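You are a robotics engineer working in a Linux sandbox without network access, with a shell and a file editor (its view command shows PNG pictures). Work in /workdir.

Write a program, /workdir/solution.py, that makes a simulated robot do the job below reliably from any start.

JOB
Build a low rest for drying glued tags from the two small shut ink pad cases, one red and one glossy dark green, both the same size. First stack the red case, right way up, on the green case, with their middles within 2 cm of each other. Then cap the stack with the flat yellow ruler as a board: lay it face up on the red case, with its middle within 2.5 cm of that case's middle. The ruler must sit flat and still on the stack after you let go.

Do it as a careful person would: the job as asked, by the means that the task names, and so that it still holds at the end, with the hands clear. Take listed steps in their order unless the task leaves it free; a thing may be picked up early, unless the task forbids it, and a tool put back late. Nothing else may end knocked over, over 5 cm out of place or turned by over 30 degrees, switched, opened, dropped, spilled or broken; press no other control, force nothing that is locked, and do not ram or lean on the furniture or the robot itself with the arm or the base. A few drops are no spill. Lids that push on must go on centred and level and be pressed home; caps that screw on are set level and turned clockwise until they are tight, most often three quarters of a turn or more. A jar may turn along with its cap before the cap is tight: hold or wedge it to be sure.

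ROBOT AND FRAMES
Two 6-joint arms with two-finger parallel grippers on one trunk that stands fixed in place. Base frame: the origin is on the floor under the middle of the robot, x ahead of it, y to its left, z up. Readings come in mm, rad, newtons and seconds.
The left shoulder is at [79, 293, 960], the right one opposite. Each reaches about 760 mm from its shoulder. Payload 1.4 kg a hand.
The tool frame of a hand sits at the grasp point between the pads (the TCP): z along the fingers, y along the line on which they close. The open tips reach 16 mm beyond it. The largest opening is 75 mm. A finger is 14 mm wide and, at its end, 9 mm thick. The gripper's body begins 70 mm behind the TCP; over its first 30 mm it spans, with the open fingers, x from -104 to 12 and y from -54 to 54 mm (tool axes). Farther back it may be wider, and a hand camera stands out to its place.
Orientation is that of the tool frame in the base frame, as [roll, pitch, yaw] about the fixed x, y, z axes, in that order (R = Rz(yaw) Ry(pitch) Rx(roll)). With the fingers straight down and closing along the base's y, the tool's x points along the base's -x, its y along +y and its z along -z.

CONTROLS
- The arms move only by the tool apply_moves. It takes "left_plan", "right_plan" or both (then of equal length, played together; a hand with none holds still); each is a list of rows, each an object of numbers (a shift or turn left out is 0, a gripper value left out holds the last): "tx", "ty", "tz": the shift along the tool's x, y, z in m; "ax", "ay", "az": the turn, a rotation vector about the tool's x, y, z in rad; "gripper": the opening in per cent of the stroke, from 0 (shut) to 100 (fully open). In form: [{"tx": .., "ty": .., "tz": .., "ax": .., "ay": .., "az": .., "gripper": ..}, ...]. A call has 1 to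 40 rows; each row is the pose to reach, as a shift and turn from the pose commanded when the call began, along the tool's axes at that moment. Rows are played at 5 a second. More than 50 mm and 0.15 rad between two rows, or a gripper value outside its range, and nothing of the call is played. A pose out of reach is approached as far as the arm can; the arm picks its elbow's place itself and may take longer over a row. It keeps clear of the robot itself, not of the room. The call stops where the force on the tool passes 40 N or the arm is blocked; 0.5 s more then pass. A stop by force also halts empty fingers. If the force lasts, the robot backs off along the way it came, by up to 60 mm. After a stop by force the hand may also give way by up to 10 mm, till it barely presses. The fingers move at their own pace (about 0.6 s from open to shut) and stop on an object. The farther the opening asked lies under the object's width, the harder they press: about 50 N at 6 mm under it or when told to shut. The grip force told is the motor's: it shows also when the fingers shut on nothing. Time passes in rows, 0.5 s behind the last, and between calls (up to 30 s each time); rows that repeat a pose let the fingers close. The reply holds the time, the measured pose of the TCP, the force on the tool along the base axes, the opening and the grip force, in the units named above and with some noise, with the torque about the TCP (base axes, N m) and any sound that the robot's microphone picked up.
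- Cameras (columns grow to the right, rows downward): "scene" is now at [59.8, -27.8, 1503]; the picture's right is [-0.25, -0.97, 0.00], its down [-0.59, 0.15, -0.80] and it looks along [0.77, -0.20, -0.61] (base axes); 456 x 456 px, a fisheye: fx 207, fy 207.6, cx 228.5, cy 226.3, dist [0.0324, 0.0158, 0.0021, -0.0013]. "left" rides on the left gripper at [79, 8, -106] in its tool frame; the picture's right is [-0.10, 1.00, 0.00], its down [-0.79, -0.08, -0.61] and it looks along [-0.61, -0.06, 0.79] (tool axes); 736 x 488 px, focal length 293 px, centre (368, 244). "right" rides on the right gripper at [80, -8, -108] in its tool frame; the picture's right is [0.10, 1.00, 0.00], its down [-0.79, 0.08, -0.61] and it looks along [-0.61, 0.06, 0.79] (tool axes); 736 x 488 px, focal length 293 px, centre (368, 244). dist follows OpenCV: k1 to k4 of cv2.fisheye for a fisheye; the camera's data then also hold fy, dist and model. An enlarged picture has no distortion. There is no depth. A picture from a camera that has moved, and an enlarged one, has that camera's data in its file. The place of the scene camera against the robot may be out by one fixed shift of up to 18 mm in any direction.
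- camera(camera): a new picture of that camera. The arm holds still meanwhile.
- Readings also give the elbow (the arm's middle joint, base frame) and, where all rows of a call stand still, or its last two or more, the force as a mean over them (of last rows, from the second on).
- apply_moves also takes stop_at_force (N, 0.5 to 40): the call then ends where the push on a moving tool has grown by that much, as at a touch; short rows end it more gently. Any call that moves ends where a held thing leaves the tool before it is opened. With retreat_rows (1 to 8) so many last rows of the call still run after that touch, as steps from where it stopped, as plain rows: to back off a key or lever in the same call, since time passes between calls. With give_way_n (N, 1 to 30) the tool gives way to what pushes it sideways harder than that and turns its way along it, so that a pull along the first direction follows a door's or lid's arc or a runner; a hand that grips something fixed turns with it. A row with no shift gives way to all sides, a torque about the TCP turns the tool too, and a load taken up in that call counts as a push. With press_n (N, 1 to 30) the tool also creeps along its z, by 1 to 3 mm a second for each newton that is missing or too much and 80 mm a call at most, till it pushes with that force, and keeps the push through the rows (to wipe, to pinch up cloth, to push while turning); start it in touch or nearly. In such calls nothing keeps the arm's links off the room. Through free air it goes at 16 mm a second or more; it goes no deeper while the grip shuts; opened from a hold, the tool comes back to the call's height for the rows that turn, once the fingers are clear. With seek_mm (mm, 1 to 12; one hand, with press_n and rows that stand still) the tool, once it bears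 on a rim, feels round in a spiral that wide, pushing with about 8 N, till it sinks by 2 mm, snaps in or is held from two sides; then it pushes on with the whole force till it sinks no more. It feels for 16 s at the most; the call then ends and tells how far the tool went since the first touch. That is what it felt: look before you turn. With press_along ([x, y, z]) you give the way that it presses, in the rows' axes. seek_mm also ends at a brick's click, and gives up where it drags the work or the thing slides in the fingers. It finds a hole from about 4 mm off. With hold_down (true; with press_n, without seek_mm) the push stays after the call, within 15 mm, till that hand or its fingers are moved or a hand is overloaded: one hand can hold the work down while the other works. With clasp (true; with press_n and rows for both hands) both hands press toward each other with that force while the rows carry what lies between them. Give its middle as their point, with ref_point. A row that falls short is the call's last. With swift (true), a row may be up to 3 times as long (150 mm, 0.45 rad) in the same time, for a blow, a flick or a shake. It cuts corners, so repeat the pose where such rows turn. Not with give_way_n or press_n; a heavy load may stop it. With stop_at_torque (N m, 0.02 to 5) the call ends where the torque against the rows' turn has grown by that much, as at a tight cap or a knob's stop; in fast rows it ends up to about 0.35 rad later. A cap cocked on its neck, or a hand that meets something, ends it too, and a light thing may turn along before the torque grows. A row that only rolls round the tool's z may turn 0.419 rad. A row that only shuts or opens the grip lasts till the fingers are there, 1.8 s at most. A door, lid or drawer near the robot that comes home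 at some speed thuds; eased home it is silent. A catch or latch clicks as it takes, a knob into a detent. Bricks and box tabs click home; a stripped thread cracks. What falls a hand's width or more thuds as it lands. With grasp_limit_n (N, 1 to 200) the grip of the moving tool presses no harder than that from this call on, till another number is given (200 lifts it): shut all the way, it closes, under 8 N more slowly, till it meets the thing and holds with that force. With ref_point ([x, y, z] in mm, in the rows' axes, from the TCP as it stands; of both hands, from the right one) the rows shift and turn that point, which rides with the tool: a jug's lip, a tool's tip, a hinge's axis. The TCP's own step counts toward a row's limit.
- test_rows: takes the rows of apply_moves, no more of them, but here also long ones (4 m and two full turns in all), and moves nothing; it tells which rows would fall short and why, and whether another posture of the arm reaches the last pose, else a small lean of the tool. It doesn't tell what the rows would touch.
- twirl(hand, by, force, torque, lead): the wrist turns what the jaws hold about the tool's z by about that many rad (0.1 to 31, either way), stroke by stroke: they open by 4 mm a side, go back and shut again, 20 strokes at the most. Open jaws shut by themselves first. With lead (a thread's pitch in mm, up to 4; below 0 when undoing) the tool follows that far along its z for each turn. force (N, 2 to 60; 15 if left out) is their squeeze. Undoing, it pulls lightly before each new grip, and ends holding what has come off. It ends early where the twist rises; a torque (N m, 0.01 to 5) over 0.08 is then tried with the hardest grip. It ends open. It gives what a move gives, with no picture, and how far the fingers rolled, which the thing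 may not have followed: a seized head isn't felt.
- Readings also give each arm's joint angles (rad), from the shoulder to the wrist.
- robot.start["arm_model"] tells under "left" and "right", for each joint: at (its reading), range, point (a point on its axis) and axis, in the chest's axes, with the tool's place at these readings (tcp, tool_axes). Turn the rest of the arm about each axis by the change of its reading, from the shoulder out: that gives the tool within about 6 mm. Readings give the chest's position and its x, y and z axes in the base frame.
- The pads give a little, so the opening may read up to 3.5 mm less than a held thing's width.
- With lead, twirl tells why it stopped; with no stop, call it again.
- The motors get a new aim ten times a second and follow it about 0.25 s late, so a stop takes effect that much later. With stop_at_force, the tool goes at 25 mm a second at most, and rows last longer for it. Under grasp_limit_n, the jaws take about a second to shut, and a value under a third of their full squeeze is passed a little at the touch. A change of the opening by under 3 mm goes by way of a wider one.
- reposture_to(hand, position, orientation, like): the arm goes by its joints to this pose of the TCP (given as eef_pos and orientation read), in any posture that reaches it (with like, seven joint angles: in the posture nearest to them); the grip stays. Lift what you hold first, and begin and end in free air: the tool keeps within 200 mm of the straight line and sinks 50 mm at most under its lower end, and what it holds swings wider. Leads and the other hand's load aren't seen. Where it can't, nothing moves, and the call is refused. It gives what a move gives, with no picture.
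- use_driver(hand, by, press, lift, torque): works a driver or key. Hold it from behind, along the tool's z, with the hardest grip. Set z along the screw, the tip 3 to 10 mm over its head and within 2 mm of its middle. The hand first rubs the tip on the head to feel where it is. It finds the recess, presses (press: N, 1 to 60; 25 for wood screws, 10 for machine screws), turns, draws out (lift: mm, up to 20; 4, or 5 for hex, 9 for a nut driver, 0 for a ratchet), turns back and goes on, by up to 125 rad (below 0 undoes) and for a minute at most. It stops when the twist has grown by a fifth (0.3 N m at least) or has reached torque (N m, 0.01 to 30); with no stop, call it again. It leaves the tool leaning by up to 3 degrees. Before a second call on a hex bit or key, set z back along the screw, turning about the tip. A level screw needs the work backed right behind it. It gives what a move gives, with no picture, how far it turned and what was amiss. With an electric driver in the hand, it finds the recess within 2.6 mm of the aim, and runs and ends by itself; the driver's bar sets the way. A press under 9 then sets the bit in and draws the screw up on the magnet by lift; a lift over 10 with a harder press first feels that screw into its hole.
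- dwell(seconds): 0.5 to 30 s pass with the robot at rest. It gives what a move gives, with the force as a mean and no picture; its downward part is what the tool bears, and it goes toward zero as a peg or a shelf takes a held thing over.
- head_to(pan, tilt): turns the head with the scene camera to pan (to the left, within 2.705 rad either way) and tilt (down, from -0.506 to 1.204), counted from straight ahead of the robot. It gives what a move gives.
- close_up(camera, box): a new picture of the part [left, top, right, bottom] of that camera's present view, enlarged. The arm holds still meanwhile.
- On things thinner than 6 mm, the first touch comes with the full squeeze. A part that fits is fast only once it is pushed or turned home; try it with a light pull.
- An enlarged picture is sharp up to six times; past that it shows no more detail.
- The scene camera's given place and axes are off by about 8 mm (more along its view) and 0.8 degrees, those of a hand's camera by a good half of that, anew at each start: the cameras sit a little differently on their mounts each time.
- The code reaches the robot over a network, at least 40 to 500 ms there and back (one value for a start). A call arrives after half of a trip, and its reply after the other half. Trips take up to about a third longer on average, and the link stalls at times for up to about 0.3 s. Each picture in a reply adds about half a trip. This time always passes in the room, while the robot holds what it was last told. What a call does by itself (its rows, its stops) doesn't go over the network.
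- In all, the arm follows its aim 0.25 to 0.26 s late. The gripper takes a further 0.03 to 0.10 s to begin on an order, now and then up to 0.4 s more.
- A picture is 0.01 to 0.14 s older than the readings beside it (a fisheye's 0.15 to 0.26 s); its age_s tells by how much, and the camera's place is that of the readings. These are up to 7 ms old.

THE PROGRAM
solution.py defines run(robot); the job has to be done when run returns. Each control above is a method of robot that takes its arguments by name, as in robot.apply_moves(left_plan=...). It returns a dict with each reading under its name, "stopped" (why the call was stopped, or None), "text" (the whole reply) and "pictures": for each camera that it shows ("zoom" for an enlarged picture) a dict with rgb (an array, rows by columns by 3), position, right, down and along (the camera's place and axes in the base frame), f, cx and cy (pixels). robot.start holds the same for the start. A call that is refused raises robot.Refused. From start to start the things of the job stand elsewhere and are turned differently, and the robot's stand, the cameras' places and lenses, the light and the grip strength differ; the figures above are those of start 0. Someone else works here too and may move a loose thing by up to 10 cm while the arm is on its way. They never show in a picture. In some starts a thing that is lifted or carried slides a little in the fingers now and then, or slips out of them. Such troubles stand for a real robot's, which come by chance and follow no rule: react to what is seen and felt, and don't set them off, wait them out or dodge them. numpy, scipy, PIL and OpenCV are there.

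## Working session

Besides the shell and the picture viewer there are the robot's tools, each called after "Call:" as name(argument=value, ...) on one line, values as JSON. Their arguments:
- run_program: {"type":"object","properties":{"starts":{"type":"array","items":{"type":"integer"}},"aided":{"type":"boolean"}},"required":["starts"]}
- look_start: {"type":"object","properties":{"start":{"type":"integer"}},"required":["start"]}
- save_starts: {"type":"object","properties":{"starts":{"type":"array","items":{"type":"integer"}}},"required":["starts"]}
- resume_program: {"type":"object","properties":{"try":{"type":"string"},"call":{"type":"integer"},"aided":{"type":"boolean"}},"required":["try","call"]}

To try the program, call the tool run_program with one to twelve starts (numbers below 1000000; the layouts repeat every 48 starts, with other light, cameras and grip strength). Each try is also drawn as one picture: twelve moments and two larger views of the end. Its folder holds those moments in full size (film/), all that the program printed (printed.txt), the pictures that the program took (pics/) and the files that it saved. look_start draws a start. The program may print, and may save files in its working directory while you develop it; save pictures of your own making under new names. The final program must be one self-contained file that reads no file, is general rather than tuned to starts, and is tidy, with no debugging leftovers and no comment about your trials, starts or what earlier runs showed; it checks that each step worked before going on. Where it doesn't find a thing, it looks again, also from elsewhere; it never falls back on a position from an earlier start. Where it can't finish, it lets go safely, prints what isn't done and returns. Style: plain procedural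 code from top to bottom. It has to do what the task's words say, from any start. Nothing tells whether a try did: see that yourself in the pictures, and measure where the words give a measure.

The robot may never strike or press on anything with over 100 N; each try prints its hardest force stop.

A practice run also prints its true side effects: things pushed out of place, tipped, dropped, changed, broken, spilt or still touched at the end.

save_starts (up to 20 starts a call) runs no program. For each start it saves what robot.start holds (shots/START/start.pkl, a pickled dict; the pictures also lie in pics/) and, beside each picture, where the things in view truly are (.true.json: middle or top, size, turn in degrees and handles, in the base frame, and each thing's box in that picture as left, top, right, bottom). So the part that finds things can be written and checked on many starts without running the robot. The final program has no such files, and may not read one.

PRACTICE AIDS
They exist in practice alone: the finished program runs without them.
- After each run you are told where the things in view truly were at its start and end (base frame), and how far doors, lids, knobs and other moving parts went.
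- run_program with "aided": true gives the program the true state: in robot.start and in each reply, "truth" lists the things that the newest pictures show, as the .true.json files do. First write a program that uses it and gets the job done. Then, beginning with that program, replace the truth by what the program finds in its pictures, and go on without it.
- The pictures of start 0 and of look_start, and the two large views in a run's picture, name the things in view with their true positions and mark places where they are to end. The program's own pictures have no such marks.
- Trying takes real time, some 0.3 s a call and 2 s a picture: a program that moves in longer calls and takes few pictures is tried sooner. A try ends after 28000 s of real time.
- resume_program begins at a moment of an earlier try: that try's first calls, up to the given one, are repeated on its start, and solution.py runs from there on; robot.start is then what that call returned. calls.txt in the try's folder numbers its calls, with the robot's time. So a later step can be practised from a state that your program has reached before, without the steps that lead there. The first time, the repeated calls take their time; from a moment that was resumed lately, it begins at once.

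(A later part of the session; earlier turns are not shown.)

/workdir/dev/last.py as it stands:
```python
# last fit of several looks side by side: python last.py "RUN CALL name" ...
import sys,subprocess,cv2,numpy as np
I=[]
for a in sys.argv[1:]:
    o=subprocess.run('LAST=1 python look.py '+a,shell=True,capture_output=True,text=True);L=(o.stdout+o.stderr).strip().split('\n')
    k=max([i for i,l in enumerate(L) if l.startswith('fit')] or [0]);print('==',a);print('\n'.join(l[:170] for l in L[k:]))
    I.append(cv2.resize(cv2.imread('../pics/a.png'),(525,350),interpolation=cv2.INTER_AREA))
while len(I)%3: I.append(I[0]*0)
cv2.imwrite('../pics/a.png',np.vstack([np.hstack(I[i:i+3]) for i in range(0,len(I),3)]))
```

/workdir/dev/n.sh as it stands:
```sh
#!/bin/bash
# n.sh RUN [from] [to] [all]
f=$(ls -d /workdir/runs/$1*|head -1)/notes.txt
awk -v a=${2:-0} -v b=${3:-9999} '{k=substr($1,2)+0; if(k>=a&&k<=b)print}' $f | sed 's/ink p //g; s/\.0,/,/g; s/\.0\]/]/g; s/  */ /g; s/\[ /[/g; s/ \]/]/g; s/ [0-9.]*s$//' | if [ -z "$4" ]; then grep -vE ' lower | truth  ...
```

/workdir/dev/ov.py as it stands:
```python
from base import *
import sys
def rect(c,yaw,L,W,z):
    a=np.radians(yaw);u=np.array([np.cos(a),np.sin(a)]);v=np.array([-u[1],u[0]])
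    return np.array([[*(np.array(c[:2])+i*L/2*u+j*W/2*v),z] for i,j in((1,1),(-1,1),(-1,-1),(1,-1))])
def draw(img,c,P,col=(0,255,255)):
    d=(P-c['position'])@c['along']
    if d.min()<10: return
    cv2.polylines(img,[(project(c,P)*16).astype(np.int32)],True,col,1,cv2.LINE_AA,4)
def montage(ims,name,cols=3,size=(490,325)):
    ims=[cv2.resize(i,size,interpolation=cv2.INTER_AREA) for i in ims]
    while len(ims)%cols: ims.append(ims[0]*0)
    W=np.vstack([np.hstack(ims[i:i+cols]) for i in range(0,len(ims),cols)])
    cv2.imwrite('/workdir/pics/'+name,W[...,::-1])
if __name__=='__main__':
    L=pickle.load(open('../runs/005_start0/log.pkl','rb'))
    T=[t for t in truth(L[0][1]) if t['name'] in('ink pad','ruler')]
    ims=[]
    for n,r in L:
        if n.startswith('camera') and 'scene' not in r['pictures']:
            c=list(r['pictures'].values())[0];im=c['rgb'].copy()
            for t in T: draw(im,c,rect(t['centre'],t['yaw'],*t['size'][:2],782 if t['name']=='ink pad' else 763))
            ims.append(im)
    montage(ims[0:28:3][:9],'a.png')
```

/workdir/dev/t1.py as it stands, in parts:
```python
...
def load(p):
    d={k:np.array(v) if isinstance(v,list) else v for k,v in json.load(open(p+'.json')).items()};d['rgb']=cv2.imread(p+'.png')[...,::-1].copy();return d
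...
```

```bash
cd /workdir/dev; python3 - <<'E'
import pickle,glob
seen={}
for f in sorted(glob.glob('../runs/0[12]*/log.pkl')):
    L=pickle.load(open(f,'rb'));p=L[0][2]['pictures'];s=f.split('start')[1][:-8]
    seen[int(s)]=[(round(p[c]['f']),p[c]['rgb'].shape[1],'D' if 'dist' in p[c] else '') for c in('left','right')]
print(seen)
E
python3 last.py "024_start114 32 green" "024_start114 34 green" "024_start114 206 green" "024_start147 97 ruler" "024_start147 139 ruler" "024_start147 187 red" | cut -c1-200
```

```text
{1: [(293, 736, ''), (293, 736, '')], 2: [(293, 736, ''), (293, 736, '')], 3: [(293, 736, ''), (293, 736, '')], 5: [(293, 736, ''), (293, 736, '')], 6: [(293, 736, ''), (293, 736, '')], 0: [(293, 736, ''), (293, 736, '')], 15: [(293, 736, ''), (293, 736, '')], 21: [(293, 736, ''), (293, 736, '')], 30: [(293, 736, ''), (293, 736, '')], 4: [(293, 736, ''), (293, 736, '')], 8: [(293, 736, ''), (293, 736, '')], 10: [(293, 736, ''), (293, 736, '')], 11: [(293, 736, ''), (293, 736, '')], 12: [(293, 736, ''), (293, 736, '')], 13: [(293, 736, ''), (293, 736, '')], 14: [(293, 736, ''), (293, 736, '')], 7: [(293, 736, ''), (293, 736, '')], 9: [(293, 736, ''), (293, 736, '')], 16: [(293, 736, ''), (293, 736, '')], 17: [(293, 736, ''), (293, 736, '')], 18: [(293, 736, ''), (293, 736, '')], 19: [(293, 736, ''), (293, 736, '')], 20: [(293, 736, ''), (293, 736, '')], 22: [(293, 736, ''), (293, 736, '')], 23: [(293, 736, ''), (293, 736, '')], 24: [(293, 736, ''), (293, 736, '')], 25: [(293, 736, ''), (293, 736, '')], 26: [(293, 736, ''), (293, 736, '')], 27: [(293, 736, ''), (293, 736, '')], 28: [(293, 736, ''), (293, 736, '')], 29: [(293, 736, ''), (293, 736, '')], 31: [(293, 736, ''), (293, 736, '')], 48: [(293, 736, ''), (293, 736, '')], 51: [(293, 736, ''), (293, 736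, '')], 53: [(293, 736, ''), (293, 736, '')], 56: [(293, 736, ''), (293, 736, '')], 63: [(293, 736, ''), (293, 736, '')], 49: [(293, 736, ''), (293, 736, '')], 50: [(293, 736, ''), (293, 736, '')], 54: [(293, 736, ''), (293, 736, '')], 57: [(293, 736, ''), (293, 736, '')], 69: [(293, 736, ''), (293, 736, '')], 101: [(293, 736, ''), (293, 736, '')], 105: [(293, 736, ''), (293, 736, '')], 113: [(293, 736, ''), (293, 736, '')], 114: [(293, 736, ''), (293, 736, '')], 116: [(293, 736, ''), (293, 736, '')], 119: [(293, 736, ''), (293, 736, '')], 125: [(293, 736, ''), (293, 736, '')], 97: [(293, 736, ''), (293, 736, '')], 146: [(293, 736, ''), (293, 736, '')], 147: [(293, 736, ''), (293, 736, '')], 154: [(293, 736, ''), (293, 736, '')], 160: [(293, 736, ''), (293, 736, '')]}
== 024_start114 32 green
fit [-0.3  5.5 -1.1 -3.3] [18.  12.9 -8.6]
   green [ 548.9 -132.2  760. ] 49.6 5 6 like 0.76 merit 0.88 [0.800000011920929, 0.9200000166893005] top[-1.   0.9] col[-0.3 -0. ] dar[0.7 0.5] top[-7. -9.] top[ 1.5 -0.
locate True
== 024_start114 34 green
fit [-0.1  5.5 -0.9 -3.1] [20.1 12.9 -6.8]
   green [ 521.4 -143.8  760. ] 49.8 4 7 like 0.22 merit 0.00 0 top[-0.2 -0.3] col[0.7 0.5] dar[ 0.4 -0.2] top:no top[0.3 0.3] dar:no dar:no
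locate False
== 024_start114 206 green
fit [ 0.2  4.9 -1.  -3.3] [17.9  6.  -6.2]
   green [ 528.3 -136.8  760. ] 50.2 6 7 like 0.59 merit 0.89 [0.7400000095367432, 0.9200000166893005] top[-0.8  0.5] col[1.  0.8] dar[-4.3  0.3] top[-0.5 -0.2] top[0.2 0
   ruler [544.7   0.9 760. ] -149.7 2 2 like 0.20 merit 0.97 [0.9300000071525574, 0.9399999976158142] rim:- rim[ 0. -0.] rim[ 0.  -0.1] rim:-
locate True
== 024_start147 97 ruler
fit [-0.  -0.1  1.8  0.6] [15.2  8.  -2.5]
   ruler [407.9 269.2 760. ] 128.3 2 3 like 0.28 merit 0.00 0 rim:no rim[ 0.5 -0.1] rim[ 1.4 -2.1]
locate False
== 024_start147 139 ruler
fit [0.2 0.5 1.5 0.9] [23.9  1.4 -2.3]
   ruler [405.5 267.6 760. ] 127.6 3 3 like 0.20 merit 0.00 0 rim:no rim[-0.3  0.3] rim[-0.1  0.1]
locate False
== 024_start147 187 red
fit [ 0.2 -0.1  1.7  0.9] [29.1 -5.  -0.8]
   red [ 723.4 -145.1  760. ] 16.7 4 4 like 0.25 merit 0.96 [0.5099999904632568, 0.9200000166893005] top:no dar:- top[-0.2 -0.5] top[-1.5  1.5] dar:- dar[ 1.5 -0.2]
locate True
```

View /workdir/pics/a.png

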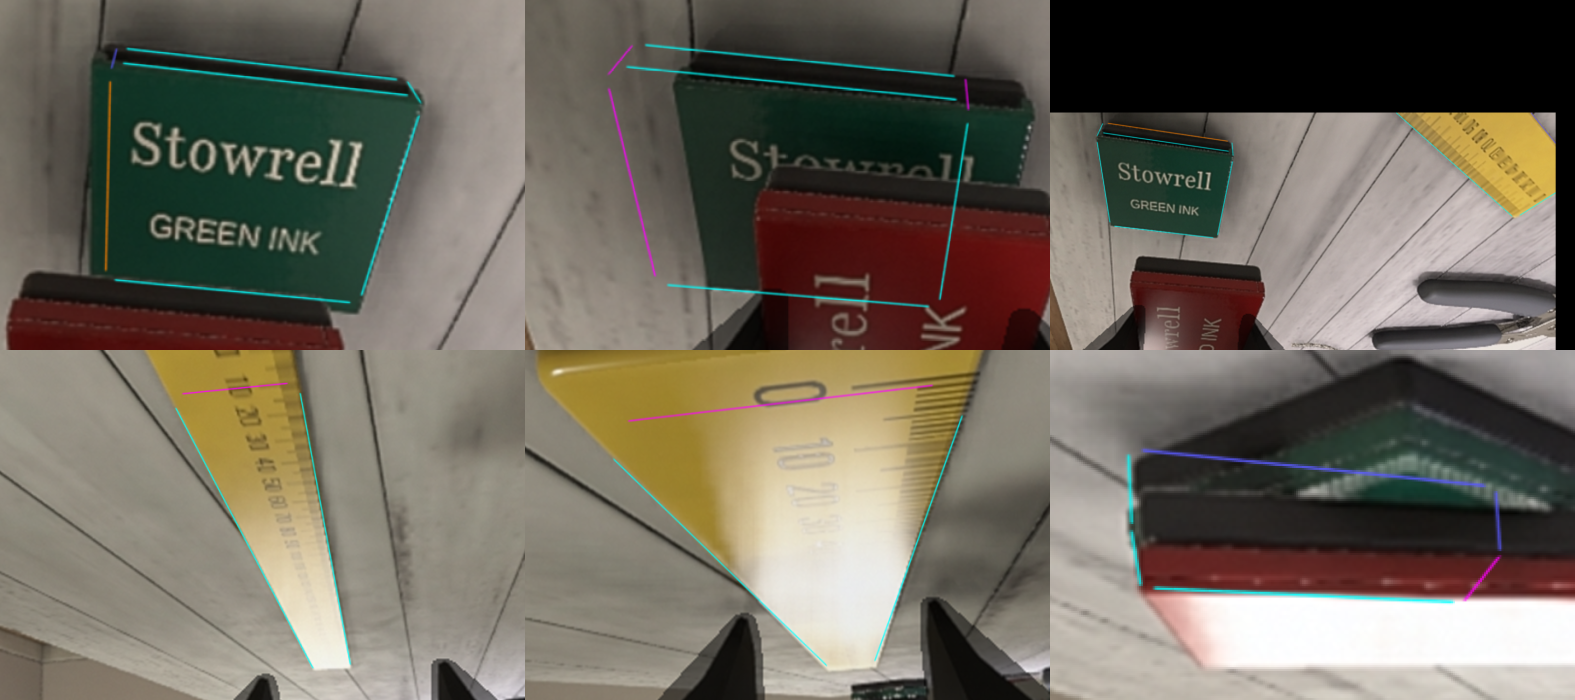

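```bash
cd /workdir/dev; N=100 ./n.sh 024_start114 8 62 all | grep -v " lower \| rise \|face" | cut -c1-125; python3 look.py 024_start114 34 green | cut -c1-200; python3 - <<'E'
import pickle,numpy as np
np.set_printoptions(suppress=True,precision=2,linewidth=200)
L=pickle.load(open('../runs/024_start114/log.pkl','rb'));S=pickle.load(open('../runs/024_start114/snap.pkl','rb'))
for s in S:
    if s[6]=='right' and (s[0]<50 or 195<s[0]<222) and s[5]['held']:
        T=L[s[0]][2]['truth'];T=T['things'] if isinstance(T,dict) else T
        t=[t for t in T if t['name']=='ink pad'];p=s[4]['red'][:3,3]+8*s[4]['red'][:3,2];t=min(t,key=lambda t:np.linalg.norm(t['centre']-p))
        print(s[0],s[1],p-t['centre'],s[5]['reply']['right_joint angles'])
E
```

```text
[8] look scene green True [532.1 -136.5 760.] 51 err [-0.1 0.9 -0.7] [-3.3 0.2 -2.3]
[8] SURVEY [] gaps [151, 208.8]
[8] plan right cost 0.1 tilt 20 back 0 final True goal [532.1 -136.5 780.] -39
[10] truth [397, -86, 768] 138.0 0 | [532, -148, 768] 50.0 0 | ruler [351, 110, 761] -145.0 0
[10] look right red True [396.2 -71.4 760.] -42 moved [-0.6 3.1] -0.6 err [0.1 4.2 -1. -2.6] [17. 10.4 -6.7]
[12] truth [397, -86, 768] 138.0 0 | [532, -148, 768] 50.0 0 | ruler [351, 110, 761] -145.0 0
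[12] look right red True [395.5 -70.3 760.] -43 moved [-1.3 0.3] -0.4 err [-0.1 5.1 -1. -2.7] [20.3 12.6 -6.6]
[12] plan right cost 0.0 tilt 10 back 0 final True goal [530.7 -135.3 780.] -44
[14] truth [397, -86, 768] 138.0 0 | [532, -148, 768] 50.0 0 | ruler [351, 110, 761] -145.0 0
[14] look right red True [394.7 -70. 760.] -43 moved [-0.7 -0.3] 0.1 err [-0.1 5.2 -1. -2.7] [20.9 12.9 -6.]
[23] truth [397, -86, 768] 138.0 0 | [532, -148, 768] 50.0 0 | ruler [351, 110, 761] -145.0 0
[23] look right red True [394.7 -70.1 760.] -43 moved [0. -0.1] 0.2 err [-0. 4.8 -1.2 -2.9] [20.5 10.9 -6.5]
[23] down False True [-1. -0.4 0.1] [0.5 -1. -0.2]
[24] width 54.70
[25] truth [397, -85, 768] 138.0 0 | [532, -148, 768] 50.0 0 | ruler [351, 110, 761] -145.0 0
[25] hold True [1.2 0. 0.9] [0. -0.2 0.] red sunk -0.9
[30] truth [397, -85, 807] 138.0 0 | [532, -148, 768] 50.0 0 | ruler [351, 110, 761] -145.0 0
[30] hold True [-0.1 0. 0.1] [0. 0.3 0.] red sunk -0.1
[30] plan right cost 0.0 tilt 10 back 1 final True goal [529.7 -134.2 780.] -40
[32] truth [544, -177, 853] 140.0 3 | [532, -148, 768] 50.0 0 | ruler [351, 110, 761] -145.0 0
[32] hold True [0.1 0. 0.] [0. -0.2 0.] red sunk -0.1
[32] look right green True [548.9 -132.2 760.] 50 moved [14. -13.3] 0.1 err [-0.3 5.5 -1.1 -3.3] [18. 12.9 -8.6]
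[32] plan right cost 0.2 tilt 10 back 1 final True goal [548.9 -132.2 780.] -40
[34] truth [551, -149, 809] 139.0 0 | [532, -148, 768] 50.0 0 | ruler [351, 110, 761] -145.0 0
[34] hold True [-0.3 0. 0.2] [0. 0.1 0.] red sunk -0.3
[34] look right green False err [-0.3 5.5 -1.1 -3.3] [18. 12.9 -8.6]
[46] down True [-1.2 -0.2 2.7]
[48] truth [552, -146, 788] 140.0 1 | [532, -148, 768] 50.0 0 | ruler [351, 110, 761] -145.0 0
[48] hold True [-0.2 -0. 0.1] [-0. 0.1 0.] red sunk -0.4
[55] truth [552, -146, 788] 140.0 0 | [532, -148, 768] 50.0 0 | ruler [351, 110, 761] -145.0 0
[55] look right red True [551.1 -133.1 780.] -40 moved [2. -0.2] 0.1 err [-0.2 5.4 -0.8 -3.2] [17. 13.8 -6.6]
[60] look scene ruler True [342.9 119.2 760.] -144 moved [-5.9 0.1] 0.7 err [-0.2 0.9 -0.8] [-1.8 2. -3.8]
[61] look scene red True [549.3 -134.4 780.] -40 moved [-0.5 -2.2] 0.5 err [-0.3 0.9 -0.8] [-1.9 0.1 -3.1]
[62] look scene green True [545.1 -121.4 760.] 51 moved [5.8 10.] 1.3 err [-0.4 1. -0.7] [-1.4 -0.9 -2.9]
[62] SURVEY [] gaps [13.8, 327]
[62] plan right cost 0.0 tilt 20 back 0 final True goal [549.3 -134.4 800.] -145
fit [-0.2  5.6 -0.9 -3.7] [18.4 12.7 -8.7]
   green [ 545.3 -129.8  760. ] 44.2 3 6 like 0.03 merit 0.00 0 top:no col:no dar[1.4 0.6] top[ 1.4 -0. ] top:- dar:no dar[-0.9  0.9]
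fit [-0.2  5.4 -1.1 -3. ] [20.8 12.4 -6.6]
   green [ 531.  -133.5  760. ] 50.2 6 6 like 0.39 merit 0.00 0 top[0.5 0.5] col[0.6 0.6] dar[-0.2 -0.1] top[-0.1  0.4] top:- dar[ 0.2 -1.4] dar[ 0.5 -0.3]
fit [-0.1  5.5 -0.9 -3.1] [20.1 12.9 -6.8]
   green [ 521.4 -143.8  760. ] 49.8 4 7 like 0.22 merit 0.00 0 top[-0.2 -0.3] col[0.7 0.5] dar[ 0.4 -0.2] top:no top[0.3 0.3] dar:no dar:no
locate False
25 held [-2.03 14.93 -0.02] [0.578, 0.628, 0.0, 1.792, 0.585, 1.759, 1.361]
30 held [-0.97 14.8   0.74] [0.576, 0.553, 0.0, 1.737, 0.717, 1.759, 1.361]
32 held [14.1  16.59 13.18] [0.244, 0.995, 0.0, 0.723, 1.225, 1.733, 0.997]
32 green [ 9.06 15.22 11.03] [0.244, 0.995, 0.0, 0.723, 1.225, 1.733, 0.997]
34 held [-3.07 15.62 -1.61] [0.298, 1.03, 0.0, 0.885, 1.045, 1.731, 1.051]
34 green [-3.07 15.62 -1.61] [0.298, 1.03, 0.0, 0.885, 1.045, 1.731, 1.051]
48 held [-3.27 14.31 -1.48] [0.302, 1.035, 0.0, 0.958, 0.953, 1.733, 1.051]
199 held [-4.42 11.34 -0.43] [0.361, 0.925, 0.0, 1.161, 0.792, 1.892, 1.094]
204 held [-3.05 10.95  1.64] [0.361, 0.881, 0.0, 1.08, 0.911, 1.892, 1.093]
206 held [-3.11 10.57  0.38] [0.36, 0.899, 0.0, 0.888, 1.07, 1.888, 1.059]
206 green [-2.66 11.62  0.74] [0.36, 0.899, 0.0, 0.888, 1.07, 1.888, 1.059]
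208 held [-3.34 11.98  0.18] [0.372, 0.82, 0.0, 1.278, 0.787, 1.89, 1.1]
208 green [-3.24 12.1  -0.65] [0.372, 0.82, 0.0, 1.278, 0.787, 1.89, 1.1]
219 held [-3.48 11.77 -0.06] [0.372, 0.838, 0.0, 1.321, 0.709, 1.894, 1.1]
```

```bash
cd /workdir/dev; python3 - <<'E'
import pickle,numpy as np
np.set_printoptions(suppress=True,precision=2,linewidth=200)
L=pickle.load(open('../runs/024_start114/log.pkl','rb'))
for i in range(29,36):
    n,k,r=L[i]
    print(i,n,len(k.get('right_plan',[])),r.get('time_s'),r.get('right_eef_pos'),r.get('right_joint angles'),r.get('right_contact_force'),[(p['position'],p.get('age_s')) for p in r['pictures'].values()])
print(L[32][2].keys(),L[32][2]['pictures']['right'].keys());print(L[32][2]['text'][:400])
for row in L[31][1]['right_plan']: print({a:round(b,3) for a,b in row.items()})
E
cat > mv.py <<'E'
# camera pose in the picture against the reading of the move before it
import pickle,numpy as np,glob,sys
from scipy.spatial.transform import Rotation as R
np.set_printoptions(suppress=True,precision=1,linewidth=200)
def rd(r,s): T=np.eye(4);T[:3,:3]=R.from_euler('xyz',r[s+'_orientation']).as_matrix();T[:3,3]=r[s+'_eef_pos'];return T
D=[]
for f in [f for a in sys.argv[1:] for f in sorted(glob.glob(f'../runs/{a}*/log.pkl'))]:
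    L=pickle.load(open(f,'rb'));m={s:np.linalg.inv(rd(L[0][2],s))@np.r_[L[0][2]['pictures'][s]['position'],1] for s in('left','right')}
    for i,l in enumerate(L):
        if l[0]=='camera' and l[1]['camera']!='scene' and L[i-1][0]=='apply_moves':
            s=l[1]['camera'];d=np.array(l[2]['pictures'][s]['position'])-(rd(L[i-1][2],s)@m[s])[:3]
            D.append((np.linalg.norm(d),f[8:-8],i,d,l[2]['pictures'][s].get('age_s')))
D.sort(key=lambda x:-x[0]);print(len(D),np.quantile([d[0] for d in D],[.5,.9,.99]))
for d in D[:10]: print(*d)
E
python3 mv.py 019 020 023 024
```

```text
29 apply_moves 4 35.2 [394.8, -69.1, 824.1] [0.576, 0.553, 0.0, 1.737, 0.717, 1.759, 1.361] [0.7, 0.1, -2.2] []
30 camera 0 None None None None [(array([312.5,  -8.2, 910.8]), 0.049)]
31 apply_moves 7 37.5 [560.0, -165.5, 883.5] [0.244, 0.995, 0.0, 0.723, 1.225, 1.733, 0.997] [-14.6, -3.5, -3.2] []
32 camera 0 None None None None [(array([ 473.8, -104.4,  966.6]), 0.021)]
33 apply_moves 6 40.0 [553.4, -136.6, 825.8] [0.298, 1.03, 0.0, 0.885, 1.045, 1.731, 1.051] [1.5, 0.0, -0.5] []
34 camera 0 None None None None [(array([469.1, -76. , 910.8]), 0.02)]
35 apply_moves 2 42.0 [552.0, -136.6, 819.3] [0.3, 1.031, 0.0, 0.906, 1.026, 1.733, 1.051] [3.7, 1.5, -0.5] []
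dict_keys(['stopped', 'text', 'taken', 'truth', 'pictures']) dict_keys(['position', 'right', 'down', 'along', 'f', 'cx', 'cy', 'age_s', 'rgb'])
taken
{'tx': -0.032, 'ty': 0.008, 'tz': 0.0, 'ax': 0.006, 'ay': -0.002, 'az': -0.007}
{'tx': -0.063, 'ty': 0.016, 'tz': 0.0, 'ax': 0.013, 'ay': -0.005, 'az': -0.014}
{'tx': -0.095, 'ty': 0.025, 'tz': 0.0, 'ax': 0.019, 'ay': -0.007, 'az': -0.02}
{'tx': -0.126, 'ty': 0.033, 'tz': 0.0, 'ax': 0.025, 'ay': -0.009, 'az': -0.027}
{'tx': -0.158, 'ty': 0.041, 'tz': 0.001, 'ax': 0.032, 'ay': -0.012, 'az': -0.034}
{'tx': -0.189, 'ty': 0.049, 'tz': 0.001, 'ax': 0.038, 'ay': -0.014, 'az': -0.041}
{'tx': -0.189, 'ty': 0.049, 'tz': 0.001, 'ax': 0.038, 'ay': -0.014, 'az': -0.041}
821 [1.  2.  2.5]
5.9471429731606085 020_start24 39 [ 1.4 -1.8  5.5] 0.036
2.9481396227332857 020_start25 142 [-1.  -0.5 -2.7] 0.078
2.891620172861284 023_start97 138 [ 2.6 -1.  -0.8] 0.017
2.707559094923433 020_start26 31 [-2.3 -0.7 -1.3] 0.107
2.700192979507594 023_start114 44 [2.3 1.3 0.6] 0.022
2.675123647685028 020_start29 30 [-1.   0.5 -2.4] 0.017
2.5000892398358068 023_start97 121 [ 2.2 -0.9 -0.8] 0.016
2.4904516652662405 023_start97 83 [ 1.9  0.5 -1.6] 0.025
2.4813624461856993 024_start97 115 [ 1.7  0.6 -1.7] 0.025
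2.4163004776908696 024_start97 128 [ 1.8  0.6 -1.5] 0.03
```

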